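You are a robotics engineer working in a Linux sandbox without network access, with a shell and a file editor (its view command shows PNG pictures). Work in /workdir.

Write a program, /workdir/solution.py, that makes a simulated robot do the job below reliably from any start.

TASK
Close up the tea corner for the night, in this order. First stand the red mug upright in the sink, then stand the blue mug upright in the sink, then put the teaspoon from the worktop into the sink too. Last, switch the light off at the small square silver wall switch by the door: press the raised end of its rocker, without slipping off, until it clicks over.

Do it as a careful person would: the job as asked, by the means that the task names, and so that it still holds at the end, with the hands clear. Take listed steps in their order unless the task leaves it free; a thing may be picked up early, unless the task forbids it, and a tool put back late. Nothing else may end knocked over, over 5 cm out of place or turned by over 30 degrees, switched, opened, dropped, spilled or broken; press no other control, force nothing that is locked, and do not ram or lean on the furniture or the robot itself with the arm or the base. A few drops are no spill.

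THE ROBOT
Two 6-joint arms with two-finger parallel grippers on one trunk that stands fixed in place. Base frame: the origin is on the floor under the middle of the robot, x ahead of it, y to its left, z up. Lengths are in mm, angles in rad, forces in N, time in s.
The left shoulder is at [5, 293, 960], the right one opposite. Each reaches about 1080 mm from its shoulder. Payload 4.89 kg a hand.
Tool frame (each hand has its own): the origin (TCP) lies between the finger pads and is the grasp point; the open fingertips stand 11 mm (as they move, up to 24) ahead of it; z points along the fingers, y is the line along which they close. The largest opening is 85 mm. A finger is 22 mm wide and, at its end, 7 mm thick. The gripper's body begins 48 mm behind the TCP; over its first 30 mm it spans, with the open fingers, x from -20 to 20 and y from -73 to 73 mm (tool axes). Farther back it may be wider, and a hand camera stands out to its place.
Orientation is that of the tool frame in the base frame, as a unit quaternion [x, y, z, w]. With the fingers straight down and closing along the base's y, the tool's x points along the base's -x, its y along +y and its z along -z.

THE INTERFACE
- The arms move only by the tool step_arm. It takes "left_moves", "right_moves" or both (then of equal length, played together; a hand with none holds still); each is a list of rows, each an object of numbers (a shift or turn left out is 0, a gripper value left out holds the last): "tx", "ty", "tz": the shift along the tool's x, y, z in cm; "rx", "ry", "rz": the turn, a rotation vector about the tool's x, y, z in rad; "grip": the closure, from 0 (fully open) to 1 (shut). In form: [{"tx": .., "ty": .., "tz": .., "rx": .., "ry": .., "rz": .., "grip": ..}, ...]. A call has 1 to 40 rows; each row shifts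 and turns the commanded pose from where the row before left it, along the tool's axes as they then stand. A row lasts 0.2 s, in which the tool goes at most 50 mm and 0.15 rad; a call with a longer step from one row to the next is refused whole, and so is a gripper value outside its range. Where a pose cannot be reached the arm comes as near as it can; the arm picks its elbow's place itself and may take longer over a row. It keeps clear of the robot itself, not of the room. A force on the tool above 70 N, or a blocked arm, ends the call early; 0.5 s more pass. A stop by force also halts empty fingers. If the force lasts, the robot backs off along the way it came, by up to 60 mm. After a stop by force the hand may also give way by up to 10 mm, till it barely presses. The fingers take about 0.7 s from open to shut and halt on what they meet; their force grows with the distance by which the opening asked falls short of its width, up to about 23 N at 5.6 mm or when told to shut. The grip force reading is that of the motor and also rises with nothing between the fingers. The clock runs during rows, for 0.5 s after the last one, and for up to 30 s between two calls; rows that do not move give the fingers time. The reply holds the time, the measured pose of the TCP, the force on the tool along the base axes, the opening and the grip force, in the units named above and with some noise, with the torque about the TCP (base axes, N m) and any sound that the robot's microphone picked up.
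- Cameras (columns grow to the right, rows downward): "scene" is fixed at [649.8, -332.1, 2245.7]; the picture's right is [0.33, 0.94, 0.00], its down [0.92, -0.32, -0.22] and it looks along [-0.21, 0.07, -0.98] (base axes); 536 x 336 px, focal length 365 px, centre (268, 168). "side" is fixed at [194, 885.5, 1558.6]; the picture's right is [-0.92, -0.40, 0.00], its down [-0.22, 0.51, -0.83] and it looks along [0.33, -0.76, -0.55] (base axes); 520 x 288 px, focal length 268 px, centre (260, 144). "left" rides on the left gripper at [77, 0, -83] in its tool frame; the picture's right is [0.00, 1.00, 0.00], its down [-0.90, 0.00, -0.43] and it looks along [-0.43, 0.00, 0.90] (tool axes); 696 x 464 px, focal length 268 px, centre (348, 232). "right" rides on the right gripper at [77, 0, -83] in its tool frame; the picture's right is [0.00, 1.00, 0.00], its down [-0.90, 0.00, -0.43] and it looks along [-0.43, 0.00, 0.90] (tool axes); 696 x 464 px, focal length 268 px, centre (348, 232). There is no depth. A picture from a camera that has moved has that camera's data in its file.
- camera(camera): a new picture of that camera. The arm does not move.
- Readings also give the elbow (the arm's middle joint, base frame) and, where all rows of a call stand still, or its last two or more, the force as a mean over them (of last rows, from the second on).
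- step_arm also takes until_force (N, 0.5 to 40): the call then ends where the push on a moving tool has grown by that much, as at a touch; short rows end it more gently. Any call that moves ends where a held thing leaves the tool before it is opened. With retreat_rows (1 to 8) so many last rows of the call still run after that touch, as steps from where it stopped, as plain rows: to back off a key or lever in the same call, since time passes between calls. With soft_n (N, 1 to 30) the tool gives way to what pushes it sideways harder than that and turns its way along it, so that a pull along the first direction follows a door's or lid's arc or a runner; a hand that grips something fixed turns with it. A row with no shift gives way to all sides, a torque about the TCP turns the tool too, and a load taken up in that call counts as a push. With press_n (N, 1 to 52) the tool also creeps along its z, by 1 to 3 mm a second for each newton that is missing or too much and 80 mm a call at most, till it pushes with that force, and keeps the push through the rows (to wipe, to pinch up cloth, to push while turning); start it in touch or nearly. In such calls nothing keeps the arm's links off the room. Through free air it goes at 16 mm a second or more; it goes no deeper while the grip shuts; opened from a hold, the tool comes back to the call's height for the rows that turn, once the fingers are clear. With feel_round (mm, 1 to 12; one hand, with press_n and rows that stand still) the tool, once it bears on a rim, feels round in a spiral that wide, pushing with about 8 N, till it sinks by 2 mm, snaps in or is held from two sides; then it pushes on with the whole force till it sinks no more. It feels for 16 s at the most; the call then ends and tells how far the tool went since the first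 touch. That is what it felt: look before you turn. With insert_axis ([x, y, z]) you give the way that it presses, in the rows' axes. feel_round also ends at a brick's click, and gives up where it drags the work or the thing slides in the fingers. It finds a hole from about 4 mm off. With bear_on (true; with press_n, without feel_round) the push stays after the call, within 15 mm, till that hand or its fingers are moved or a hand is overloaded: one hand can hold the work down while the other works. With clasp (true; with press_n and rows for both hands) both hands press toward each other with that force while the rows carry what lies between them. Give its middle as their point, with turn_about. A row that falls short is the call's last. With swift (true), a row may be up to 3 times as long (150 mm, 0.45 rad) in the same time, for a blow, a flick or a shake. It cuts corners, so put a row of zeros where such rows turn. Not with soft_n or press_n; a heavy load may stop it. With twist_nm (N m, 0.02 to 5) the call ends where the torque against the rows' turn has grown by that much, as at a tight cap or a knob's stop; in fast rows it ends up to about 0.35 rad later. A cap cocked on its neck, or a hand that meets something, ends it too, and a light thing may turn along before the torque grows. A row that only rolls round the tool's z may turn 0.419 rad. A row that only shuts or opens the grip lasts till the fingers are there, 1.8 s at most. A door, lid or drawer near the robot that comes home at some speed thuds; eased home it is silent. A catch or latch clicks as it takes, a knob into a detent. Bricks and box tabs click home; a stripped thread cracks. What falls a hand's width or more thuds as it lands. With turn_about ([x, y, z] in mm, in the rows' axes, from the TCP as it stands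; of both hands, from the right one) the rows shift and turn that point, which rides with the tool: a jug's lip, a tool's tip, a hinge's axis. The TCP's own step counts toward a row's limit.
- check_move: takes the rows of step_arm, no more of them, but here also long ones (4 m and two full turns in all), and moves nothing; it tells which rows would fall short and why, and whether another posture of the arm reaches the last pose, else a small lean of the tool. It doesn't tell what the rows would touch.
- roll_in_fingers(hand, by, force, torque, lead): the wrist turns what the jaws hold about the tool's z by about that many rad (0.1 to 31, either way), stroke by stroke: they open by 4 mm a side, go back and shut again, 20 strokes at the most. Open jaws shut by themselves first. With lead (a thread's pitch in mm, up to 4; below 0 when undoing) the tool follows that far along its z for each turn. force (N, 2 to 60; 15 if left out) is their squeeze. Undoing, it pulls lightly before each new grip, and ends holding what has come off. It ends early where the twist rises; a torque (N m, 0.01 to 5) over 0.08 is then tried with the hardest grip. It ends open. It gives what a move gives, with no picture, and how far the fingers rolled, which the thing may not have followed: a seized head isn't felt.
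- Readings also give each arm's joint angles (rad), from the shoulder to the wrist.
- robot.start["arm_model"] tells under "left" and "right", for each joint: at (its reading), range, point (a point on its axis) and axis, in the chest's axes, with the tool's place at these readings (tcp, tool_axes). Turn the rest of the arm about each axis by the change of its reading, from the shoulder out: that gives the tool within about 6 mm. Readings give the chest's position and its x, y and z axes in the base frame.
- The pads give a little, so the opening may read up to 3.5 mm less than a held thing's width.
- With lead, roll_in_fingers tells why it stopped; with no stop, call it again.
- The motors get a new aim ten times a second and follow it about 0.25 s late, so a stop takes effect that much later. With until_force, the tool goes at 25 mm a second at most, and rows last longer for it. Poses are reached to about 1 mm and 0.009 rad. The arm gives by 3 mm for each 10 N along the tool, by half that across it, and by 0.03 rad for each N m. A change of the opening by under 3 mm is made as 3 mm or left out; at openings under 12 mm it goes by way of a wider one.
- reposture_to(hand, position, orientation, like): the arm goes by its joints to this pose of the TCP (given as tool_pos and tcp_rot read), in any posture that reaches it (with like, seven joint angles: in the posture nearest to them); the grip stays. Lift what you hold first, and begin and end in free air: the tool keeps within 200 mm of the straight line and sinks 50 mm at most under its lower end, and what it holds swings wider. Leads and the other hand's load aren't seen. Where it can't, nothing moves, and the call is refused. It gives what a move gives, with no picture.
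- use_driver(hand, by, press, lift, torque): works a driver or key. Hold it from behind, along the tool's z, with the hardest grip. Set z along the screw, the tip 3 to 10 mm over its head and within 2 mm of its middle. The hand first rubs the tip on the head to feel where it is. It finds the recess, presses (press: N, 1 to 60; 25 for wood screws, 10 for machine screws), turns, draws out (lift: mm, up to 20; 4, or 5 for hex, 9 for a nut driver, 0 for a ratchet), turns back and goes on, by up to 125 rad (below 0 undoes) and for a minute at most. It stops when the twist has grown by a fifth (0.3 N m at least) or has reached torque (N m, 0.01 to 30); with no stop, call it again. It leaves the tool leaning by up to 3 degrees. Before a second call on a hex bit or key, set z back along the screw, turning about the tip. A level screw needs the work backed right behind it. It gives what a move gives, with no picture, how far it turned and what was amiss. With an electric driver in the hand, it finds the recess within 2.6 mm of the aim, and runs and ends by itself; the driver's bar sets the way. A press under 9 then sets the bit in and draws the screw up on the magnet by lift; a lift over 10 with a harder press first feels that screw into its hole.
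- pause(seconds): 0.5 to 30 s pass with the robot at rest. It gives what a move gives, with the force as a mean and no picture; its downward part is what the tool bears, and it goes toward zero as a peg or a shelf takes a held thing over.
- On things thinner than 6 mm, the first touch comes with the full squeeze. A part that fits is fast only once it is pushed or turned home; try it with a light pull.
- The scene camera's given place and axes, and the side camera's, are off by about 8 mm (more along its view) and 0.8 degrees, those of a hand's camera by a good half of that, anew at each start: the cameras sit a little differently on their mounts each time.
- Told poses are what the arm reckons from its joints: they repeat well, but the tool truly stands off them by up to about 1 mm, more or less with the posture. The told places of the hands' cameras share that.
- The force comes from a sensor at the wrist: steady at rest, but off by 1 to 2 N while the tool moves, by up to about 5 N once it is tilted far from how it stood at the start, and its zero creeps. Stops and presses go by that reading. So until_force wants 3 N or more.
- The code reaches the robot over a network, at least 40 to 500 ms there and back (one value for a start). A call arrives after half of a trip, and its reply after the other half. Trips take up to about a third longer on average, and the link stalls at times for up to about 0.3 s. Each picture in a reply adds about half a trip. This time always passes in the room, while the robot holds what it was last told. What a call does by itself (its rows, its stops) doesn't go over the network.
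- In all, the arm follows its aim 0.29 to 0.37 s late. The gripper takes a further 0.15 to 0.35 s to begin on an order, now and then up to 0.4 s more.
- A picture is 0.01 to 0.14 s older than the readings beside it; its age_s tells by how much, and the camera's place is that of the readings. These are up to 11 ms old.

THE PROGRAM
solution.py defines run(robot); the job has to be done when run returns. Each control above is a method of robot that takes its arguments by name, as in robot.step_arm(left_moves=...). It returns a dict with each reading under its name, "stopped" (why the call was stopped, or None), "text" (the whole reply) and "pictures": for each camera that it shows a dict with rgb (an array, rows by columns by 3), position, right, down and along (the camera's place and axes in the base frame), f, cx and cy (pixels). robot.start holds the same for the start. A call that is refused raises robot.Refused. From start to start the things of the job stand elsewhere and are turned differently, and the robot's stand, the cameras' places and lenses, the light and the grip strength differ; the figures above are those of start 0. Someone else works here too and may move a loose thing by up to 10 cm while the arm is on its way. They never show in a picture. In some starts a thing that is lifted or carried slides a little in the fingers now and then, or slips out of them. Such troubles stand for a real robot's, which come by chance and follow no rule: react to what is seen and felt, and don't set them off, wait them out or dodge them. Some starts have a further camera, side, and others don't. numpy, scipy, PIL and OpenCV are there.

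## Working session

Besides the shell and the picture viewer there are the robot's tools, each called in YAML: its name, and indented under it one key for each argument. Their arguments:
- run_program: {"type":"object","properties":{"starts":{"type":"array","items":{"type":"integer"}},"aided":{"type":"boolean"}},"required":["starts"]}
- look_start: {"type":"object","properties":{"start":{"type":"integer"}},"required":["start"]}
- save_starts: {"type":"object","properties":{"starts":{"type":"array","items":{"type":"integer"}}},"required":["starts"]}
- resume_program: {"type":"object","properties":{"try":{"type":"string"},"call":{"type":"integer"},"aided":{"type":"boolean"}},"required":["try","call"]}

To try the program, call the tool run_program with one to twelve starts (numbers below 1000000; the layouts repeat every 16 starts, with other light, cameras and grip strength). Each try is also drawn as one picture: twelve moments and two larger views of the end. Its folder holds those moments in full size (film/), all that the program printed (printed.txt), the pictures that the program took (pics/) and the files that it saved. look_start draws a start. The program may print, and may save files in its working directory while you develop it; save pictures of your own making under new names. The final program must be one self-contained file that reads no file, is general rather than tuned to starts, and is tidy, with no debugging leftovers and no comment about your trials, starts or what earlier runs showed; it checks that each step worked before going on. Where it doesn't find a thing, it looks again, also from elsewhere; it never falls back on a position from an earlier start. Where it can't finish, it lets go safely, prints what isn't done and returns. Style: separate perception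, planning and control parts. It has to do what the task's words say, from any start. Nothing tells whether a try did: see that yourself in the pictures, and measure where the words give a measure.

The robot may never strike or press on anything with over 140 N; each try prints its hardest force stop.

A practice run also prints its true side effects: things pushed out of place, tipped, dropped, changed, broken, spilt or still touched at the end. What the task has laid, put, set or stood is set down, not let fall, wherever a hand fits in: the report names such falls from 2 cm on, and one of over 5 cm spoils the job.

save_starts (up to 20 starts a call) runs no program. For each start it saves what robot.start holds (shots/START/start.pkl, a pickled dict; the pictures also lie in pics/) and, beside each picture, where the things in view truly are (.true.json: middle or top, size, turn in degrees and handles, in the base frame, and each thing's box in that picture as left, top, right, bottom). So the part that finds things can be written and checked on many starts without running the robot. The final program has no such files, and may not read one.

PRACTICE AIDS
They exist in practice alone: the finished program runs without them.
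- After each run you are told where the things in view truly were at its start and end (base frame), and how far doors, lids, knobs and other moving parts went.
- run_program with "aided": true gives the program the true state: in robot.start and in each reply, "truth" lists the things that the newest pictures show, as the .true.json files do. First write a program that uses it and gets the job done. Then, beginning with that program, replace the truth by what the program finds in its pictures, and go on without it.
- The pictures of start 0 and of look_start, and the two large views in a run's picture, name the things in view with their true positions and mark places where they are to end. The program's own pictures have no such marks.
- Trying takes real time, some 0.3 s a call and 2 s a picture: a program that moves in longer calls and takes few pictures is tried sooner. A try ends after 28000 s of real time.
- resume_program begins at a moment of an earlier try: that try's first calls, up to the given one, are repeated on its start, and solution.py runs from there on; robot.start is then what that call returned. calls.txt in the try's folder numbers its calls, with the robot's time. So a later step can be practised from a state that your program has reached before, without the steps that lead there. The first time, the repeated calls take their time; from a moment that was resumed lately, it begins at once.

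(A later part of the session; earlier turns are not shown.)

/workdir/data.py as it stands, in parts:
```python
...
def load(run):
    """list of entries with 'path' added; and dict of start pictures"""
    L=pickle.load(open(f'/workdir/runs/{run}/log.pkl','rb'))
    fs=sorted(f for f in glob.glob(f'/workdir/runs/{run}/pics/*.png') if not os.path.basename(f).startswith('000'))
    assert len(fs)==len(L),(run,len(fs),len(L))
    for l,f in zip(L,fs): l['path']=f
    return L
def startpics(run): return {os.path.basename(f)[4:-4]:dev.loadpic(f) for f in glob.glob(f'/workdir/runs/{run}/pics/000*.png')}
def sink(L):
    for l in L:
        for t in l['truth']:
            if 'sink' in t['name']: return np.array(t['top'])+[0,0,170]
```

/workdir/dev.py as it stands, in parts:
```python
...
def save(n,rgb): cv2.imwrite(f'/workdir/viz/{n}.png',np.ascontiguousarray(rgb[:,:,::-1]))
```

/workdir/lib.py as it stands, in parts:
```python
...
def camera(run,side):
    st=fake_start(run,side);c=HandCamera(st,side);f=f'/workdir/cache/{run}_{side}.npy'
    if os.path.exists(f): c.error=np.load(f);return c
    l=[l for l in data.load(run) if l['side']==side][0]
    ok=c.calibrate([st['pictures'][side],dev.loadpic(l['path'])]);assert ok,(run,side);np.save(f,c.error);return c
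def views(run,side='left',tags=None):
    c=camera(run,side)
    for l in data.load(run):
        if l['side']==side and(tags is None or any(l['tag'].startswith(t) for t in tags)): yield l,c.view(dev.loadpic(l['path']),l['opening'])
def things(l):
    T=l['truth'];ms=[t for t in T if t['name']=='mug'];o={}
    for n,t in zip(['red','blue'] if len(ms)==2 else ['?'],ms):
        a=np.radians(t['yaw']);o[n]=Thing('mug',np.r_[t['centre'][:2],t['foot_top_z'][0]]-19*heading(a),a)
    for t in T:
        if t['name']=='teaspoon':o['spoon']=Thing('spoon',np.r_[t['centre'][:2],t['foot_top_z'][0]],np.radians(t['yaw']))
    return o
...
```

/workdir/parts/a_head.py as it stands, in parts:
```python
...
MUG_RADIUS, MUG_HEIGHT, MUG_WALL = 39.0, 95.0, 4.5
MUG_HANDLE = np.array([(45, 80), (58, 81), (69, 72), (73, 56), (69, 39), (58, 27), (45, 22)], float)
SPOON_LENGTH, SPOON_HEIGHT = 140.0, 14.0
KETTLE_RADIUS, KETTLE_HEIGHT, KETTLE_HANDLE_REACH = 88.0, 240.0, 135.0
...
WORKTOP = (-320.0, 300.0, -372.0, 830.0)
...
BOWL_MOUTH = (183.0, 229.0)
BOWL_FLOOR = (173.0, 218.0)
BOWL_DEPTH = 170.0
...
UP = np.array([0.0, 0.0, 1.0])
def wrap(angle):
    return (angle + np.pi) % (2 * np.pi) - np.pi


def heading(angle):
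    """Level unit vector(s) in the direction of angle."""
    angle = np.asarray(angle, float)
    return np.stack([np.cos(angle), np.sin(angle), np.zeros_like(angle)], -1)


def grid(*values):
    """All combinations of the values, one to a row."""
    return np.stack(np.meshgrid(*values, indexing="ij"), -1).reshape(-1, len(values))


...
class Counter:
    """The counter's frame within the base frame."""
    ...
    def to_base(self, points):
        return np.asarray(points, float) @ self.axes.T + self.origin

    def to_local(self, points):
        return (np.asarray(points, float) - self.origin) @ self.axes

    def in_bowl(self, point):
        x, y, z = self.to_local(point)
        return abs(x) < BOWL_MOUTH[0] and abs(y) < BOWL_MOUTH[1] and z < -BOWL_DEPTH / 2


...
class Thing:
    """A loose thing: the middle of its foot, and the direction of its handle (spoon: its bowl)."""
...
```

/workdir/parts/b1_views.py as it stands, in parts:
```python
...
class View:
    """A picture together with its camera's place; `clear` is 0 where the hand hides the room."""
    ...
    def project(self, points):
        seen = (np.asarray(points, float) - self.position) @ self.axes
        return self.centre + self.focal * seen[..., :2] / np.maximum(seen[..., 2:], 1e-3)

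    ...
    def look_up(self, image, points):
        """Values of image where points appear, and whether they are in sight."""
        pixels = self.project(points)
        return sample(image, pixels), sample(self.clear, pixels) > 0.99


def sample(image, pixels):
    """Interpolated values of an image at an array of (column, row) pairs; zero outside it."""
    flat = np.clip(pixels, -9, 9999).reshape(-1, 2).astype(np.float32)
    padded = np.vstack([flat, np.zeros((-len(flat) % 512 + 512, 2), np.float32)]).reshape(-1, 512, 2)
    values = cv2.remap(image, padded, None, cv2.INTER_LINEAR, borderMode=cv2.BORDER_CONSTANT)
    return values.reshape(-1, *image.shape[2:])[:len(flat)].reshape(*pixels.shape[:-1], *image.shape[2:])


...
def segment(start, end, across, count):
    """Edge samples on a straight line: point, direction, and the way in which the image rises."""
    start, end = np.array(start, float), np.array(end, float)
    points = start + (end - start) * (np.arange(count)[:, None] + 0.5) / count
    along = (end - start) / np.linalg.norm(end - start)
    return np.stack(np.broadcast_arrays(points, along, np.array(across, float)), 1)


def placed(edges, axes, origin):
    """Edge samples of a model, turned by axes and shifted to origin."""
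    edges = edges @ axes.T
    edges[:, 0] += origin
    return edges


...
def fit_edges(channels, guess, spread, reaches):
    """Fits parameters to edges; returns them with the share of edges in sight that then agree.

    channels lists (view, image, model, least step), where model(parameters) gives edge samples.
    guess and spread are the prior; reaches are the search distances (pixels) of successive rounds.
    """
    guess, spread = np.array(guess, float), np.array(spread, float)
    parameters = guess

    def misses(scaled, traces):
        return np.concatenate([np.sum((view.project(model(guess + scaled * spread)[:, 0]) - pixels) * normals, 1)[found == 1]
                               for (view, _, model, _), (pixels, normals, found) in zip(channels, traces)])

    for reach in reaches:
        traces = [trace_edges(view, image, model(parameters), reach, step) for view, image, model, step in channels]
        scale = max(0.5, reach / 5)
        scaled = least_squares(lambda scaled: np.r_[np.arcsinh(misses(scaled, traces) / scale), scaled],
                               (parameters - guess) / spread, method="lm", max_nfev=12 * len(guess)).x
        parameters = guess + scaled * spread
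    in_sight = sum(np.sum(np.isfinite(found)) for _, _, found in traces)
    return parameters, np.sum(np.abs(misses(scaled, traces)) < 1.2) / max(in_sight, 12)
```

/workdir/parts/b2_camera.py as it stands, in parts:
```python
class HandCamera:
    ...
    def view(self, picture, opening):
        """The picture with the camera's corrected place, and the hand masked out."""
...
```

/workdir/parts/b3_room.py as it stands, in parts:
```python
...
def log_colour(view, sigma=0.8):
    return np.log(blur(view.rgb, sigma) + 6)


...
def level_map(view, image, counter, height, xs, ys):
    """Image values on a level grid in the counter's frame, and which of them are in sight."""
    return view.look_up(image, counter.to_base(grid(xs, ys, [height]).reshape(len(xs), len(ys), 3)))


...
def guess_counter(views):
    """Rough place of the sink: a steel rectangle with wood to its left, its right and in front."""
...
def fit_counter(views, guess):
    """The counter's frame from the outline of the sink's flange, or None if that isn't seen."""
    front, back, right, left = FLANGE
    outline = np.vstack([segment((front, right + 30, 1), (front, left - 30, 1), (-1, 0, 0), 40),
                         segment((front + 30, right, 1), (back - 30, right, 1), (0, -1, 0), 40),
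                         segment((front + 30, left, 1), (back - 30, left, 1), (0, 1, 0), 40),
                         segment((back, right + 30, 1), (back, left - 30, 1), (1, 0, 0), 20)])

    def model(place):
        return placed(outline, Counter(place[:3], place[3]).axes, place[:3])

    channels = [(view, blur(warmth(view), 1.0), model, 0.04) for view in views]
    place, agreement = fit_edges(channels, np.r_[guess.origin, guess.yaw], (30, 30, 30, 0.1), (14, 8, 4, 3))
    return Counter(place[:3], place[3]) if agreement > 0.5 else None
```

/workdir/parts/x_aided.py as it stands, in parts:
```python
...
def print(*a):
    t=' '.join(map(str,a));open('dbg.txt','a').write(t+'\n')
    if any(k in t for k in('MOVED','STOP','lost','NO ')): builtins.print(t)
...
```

```bash
cd /workdir; sed -i 's/^FLANGE = .*/FLANGE = (-225.0, 275.0, -269.5, 269.5)/' parts/a_head.py; python - <<'E'
s=open('/workdir/parts/b3_room.py').read()
a=s.index('    outline = np.vstack([segment((front');b=s.index('    def model(place)')
s=s[:a]+'''    outline = np.vstack([segment((front, right + 30, 2), (front, left - 30, 2), (-1, 0, 0), 40),
                         segment((front + 30, right, 2), (back - 30, right, 2), (0, -1, 0), 40),
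                         segment((front + 30, left, 2), (back - 30, left, 2), (0, 1, 0), 40)])

'''+s[b:]
s+='''

def support_grid(counter, in_sink, cell):
    """Height and grid lines (counter frame) of the sink's floor or of the worktop."""
    if in_sink:
        x, y = BOWL_FLOOR
        return -BOWL_DEPTH, np.arange(-x, x, cell), np.arange(-y, y, cell)
    return 0.0, np.arange(WORKTOP[0], WORKTOP[1], cell), np.arange(BOWL_MOUTH[1] - 40, WORKTOP[3], cell)


def mug_paints(view):
    """How surely each pixel shows red glaze and blue glaze, from 0 to 1."""
    red, green, blue = np.moveaxis(log_colour(view), -1, 0)
    return {"red": np.clip((red - green - 0.45) / 0.2, 0, 1) * (blue < green + 0.05),
            "blue": np.clip((blue - red + 0.05) / 0.2, 0, 1)}


def rim_candidates(view, white, counter, in_sink):
    """Feet of the likeliest upright mugs: centres of white rings at the height of a mug's rim."""
    cell, margin = 2.0, 24
    level, xs, ys = support_grid(counter, in_sink, cell)
    wide = [np.arange(-margin, len(line) + margin) * cell + line[0] for line in (xs, ys)]
    values, in_sight = level_map(view, white, counter, level + MUG_HEIGHT, *wide)
    total, count = np.zeros((2, len(xs), len(ys)))
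    for way in heading(np.linspace(0, 2 * np.pi, 48, endpoint=False)):
        on, off = (np.s_[i:i + len(xs), j:j + len(ys)]
                   for i, j, _ in np.round(np.outer((MUG_RADIUS - 3, MUG_RADIUS + 3), way) / cell).astype(int) + margin)
        both = in_sight[on] & in_sight[off]
        total += both * np.clip(values[on] - values[off], -0.1, 0.3)
        count += both
    scores = (total / np.maximum(count, 36)).astype(np.float32)
    peaks = np.argwhere((scores == cv2.dilate(scores, np.ones((25, 25)))) & (scores > 0.08))
    return [counter.to_base((xs[i], ys[j], level)) for i, j in sorted(peaks, key=lambda peak: -scores[tuple(peak)])[:5]]


def fit_rim(view, white, foot, height_spread):
    """The foot of the mug whose rim fits best near foot, and the share of the rim that agrees."""
    around = np.linspace(0, 2 * np.pi, 60, endpoint=False)
    rim = np.stack([RIM_RADIUS * heading(around) + (MUG_HEIGHT - 1) * UP, heading(around + np.pi / 2), -heading(around)], 1)
    return fit_edges([(view, white, lambda place: placed(rim, np.eye(3), place), 0.05)],
                     foot, (5, 5, height_spread), (5, 3, 2))


def hidden_by_mug(view, points, foot):
    """Which points lie behind the body of a mug that stands at foot."""
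    ring = MUG_RADIUS * heading(np.linspace(0, 2 * np.pi, 24, endpoint=False))
    cover = np.zeros_like(view.clear)
    pixels = view.project(foot + np.vstack([ring, ring + MUG_HEIGHT * UP]))
    cv2.fillConvexPoly(cover, cv2.convexHull(np.round(np.clip(pixels, -3000, 3000)).astype(np.int32)), 1.0)
    return sample(cv2.dilate(cover, np.ones((3, 3))), view.project(points)) > 0


def paint_votes(view, paint, foot):
    """How much of a paint the mug's outer wall shows, and the votes for each direction of its handle."""
    facing = np.arctan2(*(view.position - foot)[1::-1])
    spread = np.arccos(min(1.0, MUG_RADIUS / np.linalg.norm((view.position - foot)[:2]))) * 0.8
    around, height = grid(facing + np.linspace(-spread, spread, 9), np.linspace(45, 85, 5)).T
    values, in_sight = view.look_up(paint, foot + MUG_RADIUS * heading(around) + height[:, None] * UP)
    wall = values[in_sight].mean() if spread > 0.3 and in_sight.sum() > 10 else np.nan

    loop = foot + MUG_HANDLE[:, :1] * heading(HANDLE_WAYS)[:, None] + MUG_HANDLE[:, 1:] * UP
    values, in_sight = view.look_up(paint, loop)
    in_sight &= ~hidden_by_mug(view, loop, foot)
    return wall, np.sum(in_sight * (values - 0.35), 1) / len(MUG_HANDLE)


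def find_mugs(view, counter, in_sink):
    """The upright mugs that a view shows on the worktop or in the sink, by colour."""
    white, paints = log_colour(view, 0.6).min(2), mug_paints(view)
    found = {}
    for rough in rim_candidates(view, white, counter, in_sink):
        foot, agreement = fit_rim(view, white, rough, 0.01)
        free, free_agreement = fit_rim(view, white, foot, 20)
        votes = {name: paint_votes(view, paint, foot) for name, paint in paints.items()}
        found.setdefault('all', []).append((foot, agreement, free, votes))
    return found
'''
open('/workdir/parts/b3_room.py','w').write(s)
s=open('/workdir/parts/a_head.py').read()
s=s.replace('SPOON_LENGTH, SPOON_HEIGHT =','RIM_RADIUS = 38.5\nHANDLE_WAYS = np.radians(np.arange(0, 360, 4))\nSPOON_LENGTH, SPOON_HEIGHT =')
open('/workdir/parts/a_head.py','w').write(s)
E
cat >> lib.py <<'E'
def counter_of(run):
    f=f'/workdir/cache/{run}_counter.npy'
    if not os.path.exists(f):
        V=list(views(run,tags=['A','sink']));P=data.startpics(run);sv=[camera(run,s).view(P[s],85) for s in('left','right')]
        c=fit_counter([v for l,v in V[:2]],fit_counter(sv,guess_counter(sv+[View(P['scene'])])));np.save(f,np.r_[c.origin,c.yaw])
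    q=np.load(f);return Counter(q[:3],q[3])
E
cat > t.py <<'E'
from lib import *
print(np.array([np.r_[counter_of(r).origin-data.sink(data.load(r)),counter_of(r).yaw*57] for r in data.RUNS]).T)
for run in data.RUNS[1:3]:
  c=counter_of(run)
  for l,v in views(run,tags=['A','B','sink','high','hover','at']):
    T=things(l)
    for ins in([True] if l['tag']=='sink' else [False]):
      t=time.time();F=find_mugs(v,c,ins).get('all',[]);t=time.time()-t
      for foot,ag,free,votes in F:
        n=min(T,key=lambda n:np.linalg.norm(T[n].foot-foot));e=foot-T[n].foot
        print(l['tag'].ljust(11),n if np.linalg.norm(e)<15 else '---',e.round(1),'ag %.2f dz %.1f'%(ag,free[2]-foot[2]),' '.join('%s w%.2f h%.2f e%.0f'%(k[0],w,h.max(),57*wrap(HANDLE_WAYS[h.argmax()]-T[n].yaw)) for k,(w,h) in votes.items()),'%.2f'%t)
E
python t.py
```

```text
[[-0.4  -0.09  2.29  1.9   0.28  2.18  1.87 -0.92  0.21  2.07 -0.81  1.28  0.15  0.21  2.16 -0.93 -1.02  1.02  0.48]
 [-1.04 -2.37 -0.5  -0.93  0.48 -1.69 -1.51 -1.84  0.05  0.46 -2.7  -1.87 -0.91 -0.02 -0.3  -2.36 -1.87  0.41 -0.52]
 [-2.17 -0.59 -0.73 -0.49 -1.17 -0.29 -0.39 -0.79 -0.37 -0.99 -0.2  -0.48 -0.8  -0.97  0.26 -1.17 -2.31 -0.26 -0.44]
 [ 0.11  0.02  0.02  0.01  0.07 -0.09  0.1  -0.33 -0.11 -0.02 -0.14 -0.08 -0.04  0.08  0.17 -0.05 -0.08 -0.13  0.04]]
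B           blue [ 1.4 -3.6 -0.6] ag 0.93 dz 9.5 r w0.00 h0.00 e-4 b w0.94 h0.00 e-4 0.17
B           blue [ 1.4 -3.6 -0.6] ag 0.93 dz 9.5 r w0.00 h0.00 e-4 b w0.94 h0.00 e-4 0.17
B           red [ 0.6 -3.4 -0.6] ag 0.96 dz 3.5 r w1.00 h0.65 e-2 b w0.00 h0.00 e62 0.17
B           --- [-16.  264.   -0.6] ag 0.40 dz -7.8 r w0.04 h-0.04 e62 b w0.00 h-0.10 e78 0.17
B           --- [185.2  53.4  -0.6] ag 0.30 dz 9.2 r w0.00 h0.00 e14 b w0.00 h0.00 e14 0.17
A           blue [ 0.2 -0.7 -0.6] ag 0.97 dz 8.5 r w0.00 h0.00 e-111 b w0.88 h0.33 e0 0.16
A           red [ 0.  -0.8 -0.6] ag 1.00 dz 2.1 r w0.80 h0.56 e-2 b w0.00 h-0.05 e161 0.16
A           --- [193.8 -12.   -0.6] ag 0.38 dz 15.8 r w0.00 h0.00 e42 b w0.00 h0.00 e42 0.16
A           --- [ 97.1 -73.3  -0.6] ag 0.52 dz 1.5 r w0.00 h0.00 e-111 b w0.00 h0.00 e-111 0.16
A           --- [190.3 241.8  -0.6] ag 0.50 dz 2.9 r w0.00 h0.00 e42 b w0.00 h0.00 e42 0.16
sink        --- [ 111.  -177.6 -170.6] ag 0.40 dz 7.2 r w0.00 h-0.20 e-22 b w0.00 h-0.20 e-22 0.15
sink        --- [ 110.7 -452.8 -170.6] ag 0.38 dz -2.7 r w0.00 h-0.15 e-137 b w0.00 h-0.15 e-137 0.15
sink        --- [  89.6 -519.4 -170.6] ag 0.50 dz -0.4 r w0.00 h0.00 e8 b w0.00 h0.00 e8 0.15
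sink        --- [ 112.  -192.4 -170.6] ag 0.50 dz 11.9 r w0.00 h0.00 e-111 b w0.00 h0.00 e-111 0.15
sink        --- [ 107.6 -143.5 -170.6] ag 0.40 dz 0.6 r w0.00 h-0.20 e-18 b w0.00 h-0.20 e-18 0.15
high red    red [ 0.7 -0.3 -0.6] ag 1.00 dz 2.7 r w0.88 h0.28 e-2 b w0.00 h-0.15 e-34 0.15
high red    blue [ 1.4 -0.1 -0.6] ag 0.86 dz 5.0 r w0.00 h0.00 e-111 b w0.90 h0.55 e0 0.15
high red    --- [161.4 -10.7  -0.6] ag 0.59 dz 0.9 r w0.00 h0.00 e18 b w0.00 h0.00 e18 0.15
high red    --- [217.4 147.1  -0.6] ag 0.40 dz 1.0 r w0.00 h0.00 e26 b w0.00 h0.00 e26 0.15
high red    --- [-64.7  65.8  -0.6] ag 0.60 dz -2.2 r w0.00 h0.00 e-111 b w0.14 h0.56 e-171 0.15
hover red   red [ 1.  -0.7 -0.6] ag 0.70 dz 2.0 r w0.96 h0.28 e-2 b w0.00 h0.00 e-34 0.20
hover red   --- [135.2  96.4  -0.6] ag 0.33 dz 1.8 r w0.00 h0.00 e30 b w0.00 h0.00 e30 0.20
hover red   --- [-54.8 -44.9  -0.6] ag 0.25 dz -1.7 r w0.17 h0.65 e34 b w0.00 h-0.10 e121 0.20
hover red   --- [50.9 -1.9 -0.6] ag 0.32 dz 6.0 r w0.04 h0.28 e117 b w0.00 h0.00 e-34 0.20
hover red   --- [-111.2   69.4   -0.6] ag 0.56 dz 2.5 r w0.00 h0.00 e-111 b w0.10 h0.37 e-155 0.20
at red      red [ 2.2 -0.8 -0.6] ag 0.46 dz 2.4 r w1.00 h0.08 e6 b w0.00 h0.00 e-34 0.19
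at red      --- [-58.1  71.9  -0.6] ag 0.33 dz 0.3 r w0.00 h0.56 e-94 b w0.00 h0.00 e-34 0.19
at red      --- [-71.9 -35.6  -0.6] ag 0.31 dz -1.4 r w0.10 h0.65 e-2 b w0.00 h0.00 e109 0.19
at red      --- [  8.6 -39.2  -0.6] ag 0.27 dz -1.8 r w0.41 h0.46 e62 b w0.00 h0.00 e-34 0.19
at red      --- [27.4 68.3 -0.6] ag 0.56 dz 3.3 r w0.18 h0.46 e-169 b w0.00 h0.00 e-34 0.19
sink        red [ 0.2 -3.5 -0.6] ag 0.98 dz 6.2 r w0.68 h0.25 e0 b w0.00 h-0.15 e-56 0.14
sink        --- [-49.2 -35.4  -0.6] ag 0.48 dz 1.4 r w0.09 h0.38 e96 b w0.00 h-0.15 e-76 0.14
sink        --- [-48.8 239.8  -0.6] ag 0.42 dz 2.5 r w0.00 h-0.20 e40 b w0.00 h-0.20 e40 0.14
sink        --- [204.6 -96.3  -0.6] ag 0.61 dz -6.3 r w0.00 h0.00 e147 b w0.00 h0.00 e147 0.14
sink        --- [-50.7  87.1  -0.6] ag 0.28 dz 21.2 r w0.00 h0.37 e-40 b w0.00 h-0.20 e-64 0.14
high blue   blue [-0.3 -0.4 -0.6] ag 0.98 dz 3.4 r w0.00 h-0.15 e-111 b w0.67 h0.64 e0 0.16
high blue   --- [381.5 248.8  -0.6] ag 0.47 dz 0.2 r w0.00 h0.00 e42 b w0.00 h0.00 e42 0.16
high blue   --- [-20.3 193.5  -0.6] ag 0.30 dz 6.9 r w0.00 h0.00 e-60 b w0.00 h0.00 e-60 0.16
high blue   --- [-19.7  85.1  -0.6] ag 0.33 dz 0.6 r w0.00 h-0.10 e-76 b w0.25 h0.25 e147 0.16
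high blue   --- [-11.2 168.1  -0.6] ag 0.33 dz 4.6 r w0.00 h0.00 e-52 b w0.00 h0.00 e-52 0.16
hover blue  blue [-0.6  0.1 -0.6] ag 0.75 dz 2.1 r w0.00 h0.00 e-103 b w0.54 h0.51 e4 0.21
hover blue  --- [-13.  160.9  -0.6] ag 0.45 dz -6.3 r w0.00 h0.00 e-76 b w0.00 h0.00 e-76 0.21
hover blue  --- [ 35.3 -13.6  -0.6] ag 0.43 dz 1.9 r w0.00 h0.00 e-84 b w0.04 h0.37 e64 0.21
hover blue  --- [22.8 57.4 -0.6] ag 0.37 dz -4.7 r w0.00 h0.00 e-111 b w0.15 h0.28 e107 0.21
hover blue  --- [-63.   89.   -0.6] ag 0.23 dz 2.5 r w0.00 h0.00 e-44 b w0.06 h0.16 e-175 0.21
at blue     blue [ 0.3  0.1 -0.6] ag 0.58 dz 2.1 r w0.00 h0.00 e-111 b w0.77 h0.46 e4 0.23
at blue     --- [-67.3  23.7  -0.6] ag 0.30 dz 1.1 r w0.00 h0.00 e-56 b w0.17 h0.65 e-155 0.23
at blue     --- [-63.9 -93.9  -0.6] ag 0.34 dz 0.1 r w0.00 h0.09 e139 b w0.00 h0.00 e56 0.23
at blue     --- [  69.4 -143.    -0.6] ag 0.40 dz -2.5 r w0.00 h0.00 e-111 b w0.00 h0.00 e-111 0.23
at blue     --- [-69.5 -23.5  -0.6] ag 0.23 dz -1.4 r wnan h0.00 e-103 b wnan h0.28 e-52 0.23
sink        red [ 0.  -3.2 -0.6] ag 0.98 dz 6.0 r w0.72 h0.25 e0 b w0.00 h-0.15 e-56 0.13
sink        blue [-2.  -0.6 -0.6] ag 1.00 dz 4.8 r w0.00 h-0.04 e117 b w0.35 h0.34 e-2 0.13
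sink        --- [-50.4 -33.9  -0.6] ag 0.52 dz -8.0 r w0.10 h0.35 e96 b w0.00 h-0.15 e-76 0.13
sink        --- [154.8 -35.2  -0.6] ag 0.52 dz -3.0 r w0.00 h-0.05 e159 b w0.00 h-0.05 e159 0.13
sink        --- [ 16.  -48.5  -0.6] ag 0.43 dz 24.7 r w0.02 h0.58 e86 b w0.00 h-0.02 e-6 0.13
high spoon  --- [  47.6 -283.7   -0.6] ag 0.40 dz 1.1 r w0.00 h0.28 e-94 b w0.20 h0.00 e105 0.17
high spoon  --- [175.3  58.8  -0.6] ag 0.46 dz 5.8 r w0.00 h0.00 e18 b w0.00 h0.00 e18 0.17
high spoon  --- [252.6 -31.6  -0.6] ag 0.61 dz -2.1 r w0.00 h0.00 e18 b w0.00 h0.00 e18 0.17
high spoon  --- [-31.  231.5  -0.6] ag 0.48 dz 2.5 r w0.01 h0.07 e54 b w0.00 h0.00 e74 0.17
high spoon  --- [275.6 -34.1  -0.6] ag 0.85 dz 2.1 r w0.00 h0.00 e18 b w0.00 h0.00 e18 0.17
hover spoon --- [-57.3 -11.5  -0.6] ag 0.26 dz 0.7 r w0.00 h0.00 e46 b w0.00 h0.00 e46 0.13
hover spoon --- [-57.2  60.1  -0.6] ag 0.23 dz -0.2 r w0.00 h0.00 e-18 b w0.00 h0.00 e-18 0.13
sink        red [-0.1 -3.4 -0.6] ag 1.00 dz 5.7 r w0.68 h0.26 e0 b w0.00 h-0.15 e-52 0.14
sink        blue [-2.1 -0.9 -0.6] ag 1.00 dz 4.6 r w0.00 h-0.07 e117 b w0.39 h0.09 e-2 0.14
sink        --- [-49.8 -35.   -0.6] ag 0.53 dz 4.6 r w0.09 h0.43 e96 b w0.00 h-0.15 e-76 0.14
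sink        --- [ 20.3 -47.5  -0.6] ag 0.33 dz 13.7 r w0.01 h0.51 e82 b w0.00 h0.03 e-2 0.14
sink        --- [154.5 -35.8  -0.6] ag 0.53 dz 8.5 r w0.00 h-0.05 e159 b w0.00 h-0.05 e159 0.14
B           red [ 2.1 -3.8 -0.7] ag 0.80 dz 6.5 r w1.00 h0.46 e-2 b w0.00 h0.00 e-129 0.18
B           blue [ 3.8 -1.1 -0.7] ag 0.83 dz 9.5 r w0.00 h0.00 e46 b w0.91 h0.48 e-2 0.18
B           --- [ 38.1 376.2  -0.7] ag 0.35 dz -2.8 r w0.11 h0.01 e139 b w0.00 h-0.10 e167 0.18
B           --- [ 70.2 373.7  -0.7] ag 0.42 dz 0.7 r w0.13 h0.04 e123 b w0.00 h-0.10 e143 0.18
B           --- [-35.2 260.   -0.7] ag 0.35 dz 9.6 r w0.00 h-0.05 e-54 b w0.00 h-0.05 e-54 0.18
A           red [ 1.  -2.2 -0.7] ag 1.00 dz 3.5 r w0.99 h0.65 e-2 b w0.00 h-0.15 e125 0.18
A           blue [ 2.3  0.7 -0.7] ag 1.00 dz 7.6 r w0.00 h-0.05 e-62 b w0.81 h0.34 e-2 0.18
A           --- [-29.3 212.4  -0.7] ag 0.27 dz 6.5 r w0.00 h0.00 e-42 b w0.00 h0.00 e-42 0.18
A           --- [142.6 368.2  -0.7] ag 0.33 dz -2.5 r w0.00 h0.00 e-62 b w0.00 h0.00 e-62 0.18
A           --- [  3.2 323.7  -0.7] ag 0.43 dz -1.4 r w0.00 h0.00 e-46 b w0.00 h0.00 e-46 0.18
sink        --- [  19.1 -208.5 -170.7] ag 0.43 dz 13.3 r w0.00 h-0.20 e137 b w0.00 h-0.20 e137 0.14
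sink        --- [ 134.8 -219.3 -170.7] ag 0.57 dz 16.3 r w0.00 h-0.05 e-46 b w0.00 h-0.05 e-46 0.14
sink        --- [  68.7 -484.3 -170.7] ag 0.48 dz -5.8 r w0.00 h-0.05 e82 b w0.00 h-0.05 e82 0.14
sink        --- [  20.1 -483.5 -170.7] ag 0.43 dz -3.8 r w0.00 h-0.15 e18 b w0.00 h-0.15 e18 0.14
sink        --- [ 108.1 -196.6 -170.7] ag 0.45 dz 6.1 r w0.00 h-0.05 e129 b w0.00 h-0.05 e129 0.14
high red    red [ 0.9 -2.3 -0.7] ag 0.97 dz 2.4 r w0.99 h0.65 e-2 b w0.00 h-0.15 e125 0.18
high red    --- [-35.2 204.7  -0.7] ag 0.30 dz -1.0 r w0.00 h0.00 e-50 b w0.00 h0.00 e-50 0.18
high red    blue [ 3.2  1.1 -0.7] ag 1.00 dz 4.8 r w0.00 h0.00 e-62 b w0.95 h0.51 e2 0.18
high red    --- [ 34.3 -82.   -0.7] ag 0.32 dz -1.8 r w0.00 h0.27 e92 b w0.00 h-0.10 e-123 0.18
high red    --- [225.4 222.8  -0.7] ag 0.34 dz -0.7 r w0.00 h0.00 e-62 b w0.00 h0.00 e-62 0.18
hover red   red [ 0.7 -3.6 -0.7] ag 0.62 dz 2.2 r w1.00 h0.46 e-2 b w0.00 h0.00 e58 0.17
hover red   --- [-43.  176.6  -0.7] ag 0.58 dz 3.4 r w0.00 h0.00 e-62 b w0.00 h0.00 e-62 0.17
hover red   blue [ 5.1 -1.8 -0.7] ag 1.00 dz 3.6 r w0.00 h0.00 e-62 b w0.79 h0.46 e2 0.17
hover red   --- [ 19.8 155.9  -0.7] ag 0.33 dz 0.4 r w0.00 h0.00 e-62 b w0.00 h0.00 e-62 0.17
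hover red   --- [-79.2  15.6  -0.7] ag 0.30 dz 0.0 r w0.02 h0.61 e133 b w0.00 h0.00 e-137 0.17
at red      red [-0.8 -3.6 -0.7] ag 0.37 dz 2.5 r w0.96 h0.46 e-2 b w0.00 h0.04 e145 0.20
at red      --- [27.2 74.6 -0.7] ag 0.36 dz 0.5 r w0.00 h0.64 e-6 b w0.00 h0.00 e125 0.20
at red      --- [-21.7 147.9  -0.7] ag 0.55 dz 1.0 r w0.00 h0.00 e-62 b w0.00 h0.00 e-62 0.20
at red      --- [71.3 80.1 -0.7] ag 0.43 dz 0.3 r w0.00 h0.03 e2 b w0.00 h0.28 e46 0.20
at red      --- [ 56.3 -57.9  -0.7] ag 0.22 dz 10.1 r w0.03 h0.56 e76 b w0.00 h0.00 e167 0.20
sink        red [ 0.8 -1.5 -0.7] ag 0.98 dz 7.6 r w0.82 h0.56 e0 b w0.00 h-0.15 e44 0.15
sink        --- [-68.1 -14.6  -0.7] ag 0.50 dz -13.8 r w0.09 h0.62 e167 b w0.00 h-0.15 e28 0.15
sink        --- [204.  226.2  -0.7] ag 0.48 dz 15.2 r w0.00 h0.00 e147 b w0.00 h0.00 e147 0.15
sink        --- [-66.8 241.5  -0.7] ag 0.38 dz 9.2 r w0.00 h-0.20 e139 b w0.00 h-0.20 e139 0.15
sink        --- [136.  -31.   -0.7] ag 0.40 dz -19.5 r w0.00 h-0.05 e-99 b w0.00 h-0.05 e-99 0.15
high blue   blue [ 1.7  1.  -0.7] ag 0.93 dz 3.0 r w0.00 h-0.15 e-62 b w0.40 h0.18 e-2 0.18
high blue   --- [ 133.3 -114.6   -0.7] ag 0.43 dz 0.8 r w0.00 h0.00 e-62 b w0.00 h0.00 e-62 0.18
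high blue   --- [  0.8 165.8  -0.7] ag 0.28 dz 10.1 r w0.00 h0.00 e-46 b w0.00 h0.00 e-46 0.18
high blue   --- [-14.9 450.4  -0.7] ag 0.32 dz -0.8 r w0.07 h0.00 e-18 b w0.00 h0.00 e-18 0.18
high blue   --- [ 1.3 71.3 -0.7] ag 0.30 dz -5.0 r w0.00 h0.00 e-38 b w0.00 h0.23 e-177 0.18
hover blue  blue [ 2.4  0.4 -0.7] ag 0.65 dz 2.3 r w0.00 h0.00 e-62 b w0.64 h0.36 e2 0.19
hover blue  --- [100.8 -91.2  -0.7] ag 0.27 dz 1.2 r w0.00 h0.00 e-62 b w0.00 h0.00 e-62 0.19
hover blue  --- [ -5.7 164.2  -0.7] ag 0.54 dz 10.3 r w0.00 h0.00 e-62 b w0.00 h0.00 e-62 0.19
hover blue  --- [92.2 87.1 -0.7] ag 0.39 dz 1.0 r w0.00 h0.00 e-62 b w0.03 h0.00 e-62 0.19
hover blue  --- [ 11.4 -39.   -0.7] ag 0.23 dz -2.3 r w0.00 h0.00 e-22 b w0.09 h0.41 e62 0.19
at blue     blue [ 1.1  0.4 -0.7] ag 0.38 dz 1.9 r w0.00 h0.00 e-62 b w0.69 h0.27 e2 0.21
at blue     --- [-51.4  47.3  -0.7] ag 0.29 dz -0.6 r w0.00 h0.00 e-38 b w0.16 h0.65 e-133 0.21
at blue     --- [-25.1 -48.5  -0.7] ag 0.22 dz 1.5 r w0.00 h0.00 e-62 b w0.27 h0.64 e30 0.21
at blue     --- [-96.7 125.4  -0.7] ag 0.18 dz -1.0 r w0.00 h0.00 e-14 b w0.00 h0.00 e-14 0.21
at blue     --- [-92.1  94.5  -0.7] ag 0.24 dz 1.0 r w0.00 h0.00 e-14 b w0.00 h0.00 e-14 0.21
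sink        red [ 0.3 -1.4 -0.7] ag 0.98 dz 6.8 r w0.84 h0.50 e4 b w0.00 h-0.15 e44 0.12
sink        blue [ 1.8 -1.2 -0.7] ag 1.00 dz 5.0 r w0.00 h-0.07 e-60 b w0.07 h0.24 e0 0.12
sink        --- [-67.1 -12.5  -0.7] ag 0.40 dz -20.4 r w0.09 h0.65 e167 b w0.00 h-0.15 e28 0.12
sink        --- [134.6 -32.   -0.7] ag 0.52 dz -5.5 r w0.00 h-0.05 e-99 b w0.00 h-0.05 e-99 0.12
sink        --- [223.  108.9  -0.7] ag 0.47 dz 3.5 r w0.00 h-0.05 e44 b w0.00 h-0.05 e44 0.12
high spoon  --- [246.7  77.1  -0.7] ag 0.41 dz 4.3 r w0.00 h0.00 e96 b w0.00 h0.00 e96 0.17
high spoon  --- [ 87.6 317.3  -0.7] ag 0.52 dz 0.9 r w0.12 h0.00 e127 b w0.00 h0.00 e127 0.17
high spoon  --- [169.9 262.3  -0.7] ag 0.74 dz -0.3 r w0.06 h0.00 e96 b w0.00 h0.00 e96 0.17
high spoon  --- [ 37.7 314.7  -0.7] ag 0.52 dz -0.3 r w0.14 h0.02 e131 b w0.00 h0.00 e135 0.17
high spoon  --- [ 83.4 276.   -0.7] ag 0.57 dz -2.7 r w0.01 h0.00 e127 b w0.00 h0.00 e127 0.17
hover spoon --- [-49.2  64.7   2.3] ag 0.33 dz 0.6 r w0.00 h0.00 e127 b w0.00 h0.00 e127 0.18
hover spoon --- [-52.   37.7   2.3] ag 0.35 dz 0.2 r wnan h0.00 e139 b wnan h0.00 e139 0.18
hover spoon --- [44.8 92.1  2.3] ag 0.25 dz -2.1 r w0.00 h0.00 e96 b w0.00 h0.00 e96 0.18
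hover spoon --- [82.2 40.   2.3] ag 0.44 dz 1.5 r w0.00 h0.00 e96 b w0.00 h0.00 e96 0.18
hover spoon --- [-2.9 28.   2.3] ag 0.21 dz 0.5 r wnan h0.00 e175 b wnan h0.00 e175 0.18
high spoon  --- [  89.5 -158.8    2.3] ag 0.65 dz -2.2 r w0.00 h0.00 e-171 b w0.47 h0.00 e-171 0.20
high spoon  --- [133.3 -83.2   2.3] ag 0.20 dz -3.2 r w0.00 h0.00 e20 b w0.00 h0.32 e-24 0.20
high spoon  --- [ 161.9 -127.5    2.3] ag 0.38 dz 3.9 r w0.00 h0.00 e-155 b w0.00 h0.33 e-68 0.20
high spoon  --- [174.9 174.8 169.3] ag 0.37 dz -1.0 r w0.00 h0.00 e32 b w0.00 h0.00 e32 0.20
high spoon  --- [-5.4 50.5  2.3] ag 0.28 dz -0.3 r w0.00 h-0.20 e-76 b w0.00 h-0.20 e-76 0.20
hover spoon --- [19.8 79.8  2.3] ag 0.16 dz 0.5 r wnan h0.00 e123 b wnan h0.00 e123 0.19
hover spoon --- [-11.7  23.8   2.3] ag 0.35 dz -2.1 r w0.00 h0.00 e-56 b w0.00 h0.00 e-56 0.19
hover spoon --- [-12.2  79.2   2.3] ag 0.23 dz 0.2 r wnan h0.00 e151 b wnan h0.00 e151 0.19
hover spoon --- [111.3  28.2   2.3] ag 0.26 dz -1.9 r w0.00 h0.00 e96 b w0.00 h0.00 e96 0.19
hover spoon --- [-42.  107.2   2.3] ag 0.31 dz 1.7 r w0.00 h0.00 e127 b w0.00 h0.00 e127 0.19
sink        red [ 0.5 -1.5 -0.7] ag 0.98 dz 7.5 r w0.84 h0.50 e-4 b w0.00 h-0.15 e44 0.12
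sink        blue [ 2.  -1.2 -0.7] ag 1.00 dz 5.3 r w0.00 h-0.01 e-56 b w0.07 h0.24 e0 0.12
sink        --- [-68.9 -15.6  -0.7] ag 0.43 dz -5.3 r w0.08 h0.57 e167 b w0.00 h-0.15 e28 0.12
sink        --- [-44.2 120.3  -0.7] ag 0.43 dz 16.7 r w0.00 h-0.20 e44 b w0.00 h-0.20 e44 0.12
sink        --- [124.   13.7   2.3] ag 0.63 dz 1.0 r w0.00 h-0.05 e22 b w0.00 h-0.05 e22 0.12
```

```bash
cd /workdir; python - <<'E'
s=open('/workdir/parts/b3_room.py').read()
a=s.index('def find_mugs')
s=s[:a]+'''def find_mugs(view, counter, in_sink):
    """The upright mugs that a view shows on the worktop or in the sink, by their colours' names."""
    white, paints = log_colour(view, 0.6).min(2), mug_paints(view)
    ring = heading(np.linspace(0, 2 * np.pi, 24, endpoint=False))
    mouth = np.vstack([ring * radius + MUG_HEIGHT * UP for radius in (MUG_RADIUS, 28, 16)])
    found = {}
    for rough in rim_candidates(view, white, counter, in_sink):
        foot, agreement = fit_rim(view, white, rough)
        for name, paint in paints.items():
            inside, in_sight = view.look_up(paint, foot + mouth)
            wall, votes = paint_votes(view, paint, foot)
            votes = (np.roll(votes, 1) + 2 * votes + np.roll(votes, -1)) / 4
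            if (name not in found and agreement > 0.7 and in_sight[:len(ring)].mean() > 0.55
                    and inside[len(ring):].mean() < 0.2 and abs(foot[2] - rough[2]) < 8
                    and (wall > 0.3 or votes.max() > 0.08)):
                DBG.append((name,agreement,in_sight[:len(ring)].mean(),inside[len(ring):].mean(),foot[2]-rough[2],wall,votes.max()))
                likeliest = heading(HANDLE_WAYS[votes > votes.max() - 0.03]).sum(0)
                found[name] = Thing("mug", np.r_[foot[:2], rough[2]], np.arctan2(likeliest[1], likeliest[0]))
    return found
DBG=[]
'''
s=s.replace('def fit_rim(view, white, foot, height_spread):','def fit_rim(view, white, foot):').replace('''    return fit_edges([(view, white, lambda place: placed(rim, np.eye(3), place), 0.05)],
                     foot, (5, 5, height_spread), (5, 3, 2))''','''    return fit_edges([(view, white, lambda place: placed(rim, np.eye(3), place), 0.05)], foot, (5, 5, 1), (6, 3, 2))''').replace('RIM_RADIUS * heading','MUG_RADIUS * heading').replace('(MUG_HEIGHT - 1) * UP','MUG_HEIGHT * UP')
open('/workdir/parts/b3_room.py','w').write(s)
s=open('/workdir/parts/a_head.py').read()
s=s.replace('RIM_RADIUS = 38.5\n','')
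open('/workdir/parts/a_head.py','w').write(s)
E
cat > tmug.py <<'E'
from lib import *
import collections
E=collections.defaultdict(list);bad=[]
for run in data.RUNS:
  c=counter_of(run)
  for l,v in views(run,tags=['A','B','sink','high','hover','at']):
    T=things(l)
    if '?' in T: continue
    F={}
    for ins in(False,True):
      del DBG[:];f=find_mugs(v,c,ins)
      for (n,t),d in zip(f.items(),DBG):
        if n not in T or np.linalg.norm(t.foot-T[n].foot)>12: print('FALSE',l['path'][14:],l['tag'],ins,c.to_local(t.foot),n,np.array(d[1:]));continue
        F[n]=t;k=l['tag'].split()[0]+('' if n in l['tag'] else '*');E[k].append(np.r_[(t.foot-T[n].foot)[:2],57*wrap(t.yaw-T[n].yaw),d[1:]])
    for n in('red','blue'):
      if n in T and n not in F:
        vis=v.look_up(v.clear,T[n].foot+39*heading(np.arange(0,6.28,.2))+95*UP)[1].mean()
        if vis>.7 and (not c.in_bowl(T[n].foot) or l['tag']=='sink') or n in l['tag']: print('MISS',l['path'][14:],l['tag'],n,'%.2f'%vis)
print('ex ey eyaw ag vis inside dz wall votes')
for k,e in E.items(): e=np.array(e);print(k,len(e));print('  min',np.nanmin(e,0));print('  max',np.nanmax(e,0))
E
time python tmug.py 2>&1 | tail -70
```

```text
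MISS 006_start2/pics/043_left.png at blue blue 0.72
FALSE 006_start2/pics/066_left.png high spoon True [ -88.32   23.39 -170.  ] red [0.97 1.   0.   2.59 0.   0.35]
FALSE 006_start4/pics/017_left.png at red False [136.72 298.67   0.  ] blue [0.97 0.58 0.   0.44 0.89 0.25]
MISS 006_start4/pics/017_left.png at red red 0.66
MISS 006_start5/pics/016_left.png at red red 0.69
MISS 006_start5/pics/043_left.png at blue blue 0.69
FALSE 006_start5/pics/065_left.png high spoon True [ -87.79   22.51 -170.  ] red [0.98 1.   0.   2.36 0.   0.21]
MISS 006_start12/pics/016_left.png at red red 0.66
MISS 006_start12/pics/043_left.png at blue blue 0.72
FALSE 006_start7/pics/016_left.png at red False [-173.22  384.15    0.  ] blue [0.88 0.71 0.   0.84 0.   0.19]
MISS 006_start7/pics/043_left.png at blue blue 0.72
MISS 007_start0/pics/039_left.png hover blue blue 0.84
MISS 007_start0/pics/042_left.png at blue blue 0.72
FALSE 007_start6/pics/017_left.png at red True [ -87.4   173.04 -170.  ] red [ 0.79  0.62  0.   -0.16  0.18  0.65]
MISS 007_start6/pics/017_left.png at red red 0.69
FALSE 007_start9/pics/004_left.png B False [-179.78  404.88    0.  ] blue [1.   1.   0.   2.73 0.   0.28]
MISS 007_start9/pics/004_left.png B blue 1.00
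FALSE 007_start9/pics/011_left.png high red False [-177.51  403.75    0.  ] blue [ 1.    1.    0.   -0.65  0.    0.28]
FALSE 007_start9/pics/014_left.png hover red False [-177.14  403.48    0.  ] blue [ 0.94  0.88  0.   -0.09  0.    0.19]
MISS 007_start10/pics/016_left.png at red red 0.66
MISS 007_start10/pics/043_left.png at blue blue 0.66
FALSE 007_start10/pics/064_left.png high spoon True [ -90.36    5.01 -170.  ] red [0.97 1.   0.   4.07 0.   0.39]
MISS 007_start13/pics/017_left.png at red red 0.72
FALSE 007_start13/pics/068_left.png high spoon True [ -89.41   25.85 -170.  ] red [0.97 1.   0.   3.26 0.   0.31]
MISS 007_start14/pics/048_left.png at blue blue 0.72
MISS 007_start15/pics/016_left.png at red red 0.75
MISS 007_start15/pics/043_left.png at blue blue 0.72
FALSE 007_start15/pics/062_left.png sink True [ -70.47  -93.98 -170.  ] blue [0.98 1.   0.   3.26 0.   0.08]
MISS 007_start15/pics/062_left.png sink blue 1.00
FALSE 007_start15/pics/090_left.png sink True [ -70.22  -94.34 -170.  ] blue [0.98 1.   0.   2.81 0.   0.09]
MISS 007_start15/pics/090_left.png sink blue 1.00
MISS 007_start20/pics/022_left.png at red red 0.66
FALSE 007_start20/pics/070_left.png high spoon True [ -90.91   26.83 -170.  ] red [1.   1.   0.   2.72 0.   0.28]
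FALSE 007_start20/pics/072_left.png hover spoon True [ -91.36   28.53 -170.  ] red [0.97 1.   0.   3.24 0.   0.46]
MISS 007_start28/pics/022_left.png at red red 0.66
MISS 007_start28/pics/049_left.png at blue blue 0.69
ex ey eyaw ag vis inside dz wall votes
B* 32
  min [  -4.1    -3.32 -161.54    0.92    0.58    0.     -2.11    0.82    0.  ]
  max [  2.85   2.67 148.91   1.     1.     0.     3.45   1.     0.65]
A* 36
  min [  -4.65   -2.8  -163.15    0.9     0.62    0.     -2.7     0.07   -0.01]
  max [  2.36   3.01 163.15   1.     1.     0.     3.27   1.     0.65]
sink* 107
  min [  -5.6    -5.54 -117.39    0.8     0.58    0.     -2.44    0.     -0.07]
  max [  3.63   2.23 132.98   1.     1.     0.     3.53   0.9    0.55]
high 41
  min [-2.23 -3.16 -3.98  0.87  1.    0.   -2.11  0.08  0.08]
  max [3.12 3.54 1.99 1.   1.   0.   1.57 1.   0.63]
high* 33
  min [  -4.69   -6.18 -110.38    0.72    0.58    0.     -0.58    0.24    0.  ]
  max [  4.8    2.88 169.73   1.     1.     0.     4.07   0.94   0.61]
hover 40
  min [ -2.4   -3.5  -27.86   0.83   0.62   0.    -1.2    0.19   0.  ]
  max [4.08 3.6  1.99 1.   0.96 0.   1.45 1.   0.63]
at 20
  min [ -2.45  -3.64 -49.74   0.71   0.67   0.     0.08   0.6    0.  ]
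  max [2.93 3.48 0.99 0.95 0.75 0.01 1.88 1.   0.52]
hover* 10
  min [ -3.16  -1.49 -56.85   0.95   0.67   0.    -0.27   0.74   0.  ]
  max [ 3.26  2.66 54.72  1.    1.    0.    3.24  0.96  0.65]
at* 2
  min [   0.8    -1.69 -100.25    1.      0.58    0.      1.05    0.57    0.  ]
  max [  1.87   0.57 -52.73   1.     0.79   0.     1.68   0.71   0.  ]
real	0m58.813s
user	0m56.783s
sys	0m2.458s
```

```bash
cd /workdir; python - <<'E'
s=open('/workdir/parts/b3_room.py').read()
a=s.index('def fit_rim')
s=s[:a]+'''def circle(radius, count=24):
    return radius * heading(np.linspace(0, 2 * np.pi, count, endpoint=False))


def fit_rim(view, white, rough):
    """The foot of the mug whose rim fits near the rough foot, or None."""
    out = circle(1.0, 60)
    rim = np.stack([MUG_RADIUS * out + MUG_HEIGHT * UP, np.cross(UP, out), -out], 1)
    pixels_per_mm = view.focal / np.linalg.norm(rough + MUG_HEIGHT * UP - view.position)
    foot, agreement = fit_edges([(view, white, lambda place: placed(rim, np.eye(3), place), 0.05)],
                                rough, (5, 5, 1), np.array([5, 3, 2]) * max(1.0, 0.7 * pixels_per_mm))
    in_sight = view.look_up(white, foot + rim[:, 0])[1].mean()
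    return np.r_[foot[:2], rough[2]] if agreement > 0.7 and in_sight > 0.55 and abs(foot[2] - rough[2]) < 8 else None


def mug_cover(view, feet):
    """An image that is 1 where the bodies of mugs at these feet appear."""
    cover = np.zeros_like(view.clear)
    for foot in feet:
        pixels = view.project(foot + np.vstack([circle(MUG_RADIUS), circle(MUG_RADIUS) + MUG_HEIGHT * UP]))
        cv2.fillConvexPoly(cover, cv2.convexHull(np.round(np.clip(pixels, -3000, 3000)).astype(np.int32)), 1.0)
    return cv2.dilate(cover, np.ones((3, 3)))


def glaze_evidence(view, paint, foot, cover):
    """How strongly the mug at foot shows a paint on its wall and handle, and where the handle points."""
    if view.look_up(paint, foot + np.vstack([circle(28), circle(16)]) + MUG_HEIGHT * UP)[0].mean() > 0.2:
        return 0.0, None
    offset = (view.position - foot)[:2]
    spread = 0.8 * np.arccos(min(1.0, MUG_RADIUS / np.linalg.norm(offset)))
    around, height = grid(np.arctan2(offset[1], offset[0]) + np.linspace(-spread, spread, 9), np.linspace(55, 88, 5)).T
    wall = view.look_up(paint, foot + MUG_RADIUS * heading(around) + height[:, None] * UP)[0].mean()

    ways = np.radians(np.arange(0, 360, 4))
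    loops = foot + MUG_HANDLE[:, :1] * heading(ways)[:, None] + MUG_HANDLE[:, 1:] * UP
    values, in_sight = view.look_up(paint, loops)
    votes = np.mean((in_sight & (view.look_up(cover, loops)[0] == 0)) * (values - 0.3), 1)
    votes = (np.roll(votes, 1) + 2 * votes + np.roll(votes, -1)) / 4
    best = np.argmax(votes)
    return 2 * wall + max(votes[best], 0.0), ways[best] if votes[best] > 0.04 else None


def find_mugs(view, counter, in_sink):
    """The upright mugs in view on the worktop or in the sink, by colour; yaw is None if not seen."""
    white, paints = log_colour(view, 0.6).min(2), mug_paints(view)
    feet = [fit_rim(view, white, rough) for rough in rim_candidates(view, white, counter, in_sink)]
    feet = [foot for foot in feet if foot is not None]
    cover = mug_cover(view, feet)
    found, strengths = {}, {}
    for foot in feet:
        evidence = {name: glaze_evidence(view, paint, foot, cover) for name, paint in paints.items()}
        name = max(evidence, key=lambda name: evidence[name][0])
        strength, yaw = evidence[name]
        if strength > strengths.get(name, 0.1):
            found[name], strengths[name] = Thing("mug", foot, yaw), strength
            found[name].dbg=[e[0] for e in evidence.values()]
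    return found
'''
open('/workdir/parts/b3_room.py','w').write(s)
s=open('/workdir/parts/a_head.py').read()
s=s.replace('HANDLE_WAYS = np.radians(np.arange(0, 360, 4))\n','')
open('/workdir/parts/a_head.py','w').write(s)
s=open('/workdir/parts/b1_views.py').read()
s=s.replace('np.abs(misses(scaled, traces)) < 1.2)','np.abs(misses(scaled, traces)) < 0.6 * reach)')
open('/workdir/parts/b1_views.py','w').write(s)
E
cat > tmug.py <<'E'
from lib import *
import collections
E=collections.defaultdict(list);bad=[]
for run in data.RUNS:
  c=counter_of(run)
  for l,v in views(run,tags=['A','B','sink','high','hover','at']):
    T=things(l)
    if '?' in T: continue
    F={}
    for ins in(False,True):
      for n,t in find_mugs(v,c,ins).items():
        if n not in T or np.linalg.norm(t.foot-T[n].foot)>12: print('FALSE',l['path'][14:],l['tag'],ins,c.to_local(t.foot),n,np.array(t.dbg),c.to_local(T[n].foot) if n in T else '');continue
        F[n]=t;k=l['tag'].split()[0]+('' if n in l['tag'] else '*');E[k].append(np.r_[(t.foot-T[n].foot)[:2],np.nan if t.yaw is None else 57*wrap(t.yaw-T[n].yaw),sorted(t.dbg),abs(np.diff(t.dbg))])
    for n in('red','blue'):
      if n in T and n not in F:
        vis=v.look_up(v.clear,T[n].foot+39*heading(np.arange(0,6.28,.2))+95*UP)[1].mean()
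        if vis>.7 and (not c.in_bowl(T[n].foot) or l['tag']=='sink') or n in l['tag']: print('MISS',l['path'][14:],l['tag'],n,'%.2f'%vis)
print('ex ey eyaw other own diff')
for k,e in E.items(): e=np.array(e);print(k,len(e),'no yaw',np.isnan(e[:,2]).sum(),'min',np.nanmin(e,0),'max',np.nanmax(e,0))
E
time python tmug.py 2>&1 | tail -50
```

```text
/workdir/tmug.py:19: RuntimeWarning: All-NaN slice encountered
  for k,e in E.items(): e=np.array(e);print(k,len(e),'no yaw',np.isnan(e[:,2]).sum(),'min',np.nanmin(e,0),'max',np.nanmax(e,0))
FALSE 006_start4/pics/017_left.png at red False [136.59 297.79   0.  ] blue [0.   2.08] [120.45 310.39   0.49]
MISS 006_start4/pics/017_left.png at red red 0.66
MISS 006_start5/pics/016_left.png at red red 0.69
MISS 006_start5/pics/043_left.png at blue blue 0.69
MISS 006_start12/pics/016_left.png at red red 0.66
FALSE 007_start6/pics/017_left.png at red True [ -87.24  173.16 -170.  ] red [1.01 0.  ] [-203.26  377.95    0.37]
MISS 007_start10/pics/016_left.png at red red 0.66
MISS 007_start10/pics/043_left.png at blue blue 0.66
MISS 007_start13/pics/017_left.png at red red 0.72
MISS 007_start15/pics/016_left.png at red red 0.75
MISS 007_start15/pics/043_left.png at blue blue 0.72
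MISS 007_start20/pics/022_left.png at red red 0.66
ex ey eyaw other own diff
B* 33 no yaw 3 min [ -4.1   -3.34 -11.94   0.     1.66   1.66] max [2.84 2.66 3.98 0.   2.7  2.7 ]
A* 37 no yaw 6 min [-4.67 -2.81 -3.98  0.    0.59  0.59] max [2.36 3.   2.98 0.   2.66 2.66]
sink* 109 no yaw 13 min [-5.67 -5.53 -2.98  0.    0.35  0.35] max [ 3.63  2.23 42.78  0.11  2.41  2.41]
high 41 no yaw 0 min [-2.22 -3.15 -3.98  0.    0.54  0.54] max [3.12 3.54 1.99 0.3  2.69 2.69]
high* 38 no yaw 13 min [-4.71 -6.22 -2.98  0.    0.12  0.12] max [ 4.8   2.88 10.94  0.4   2.57  2.57]
hover 41 no yaw 1 min [-2.4  -3.52 -2.98  0.    0.7   0.7 ] max [4.07 3.62 2.98 0.2  2.7  2.7 ]
at 28 no yaw 5 min [-2.45 -3.37 -3.98  0.    1.18  1.18] max [2.9  3.46 2.98 0.21 2.68 2.68]
hover* 11 no yaw 4 min [-3.15 -7.19 -2.98  0.    0.26  0.26] max [3.85 2.63 0.99 0.5  2.62 2.62]
at* 2 no yaw 2 min [ 0.65 -1.7    nan  0.    1.19  1.19] max [1.86 0.79  nan 0.02 1.56 1.54]
real	0m52.493s
user	0m50.817s
sys	0m2.120s
```

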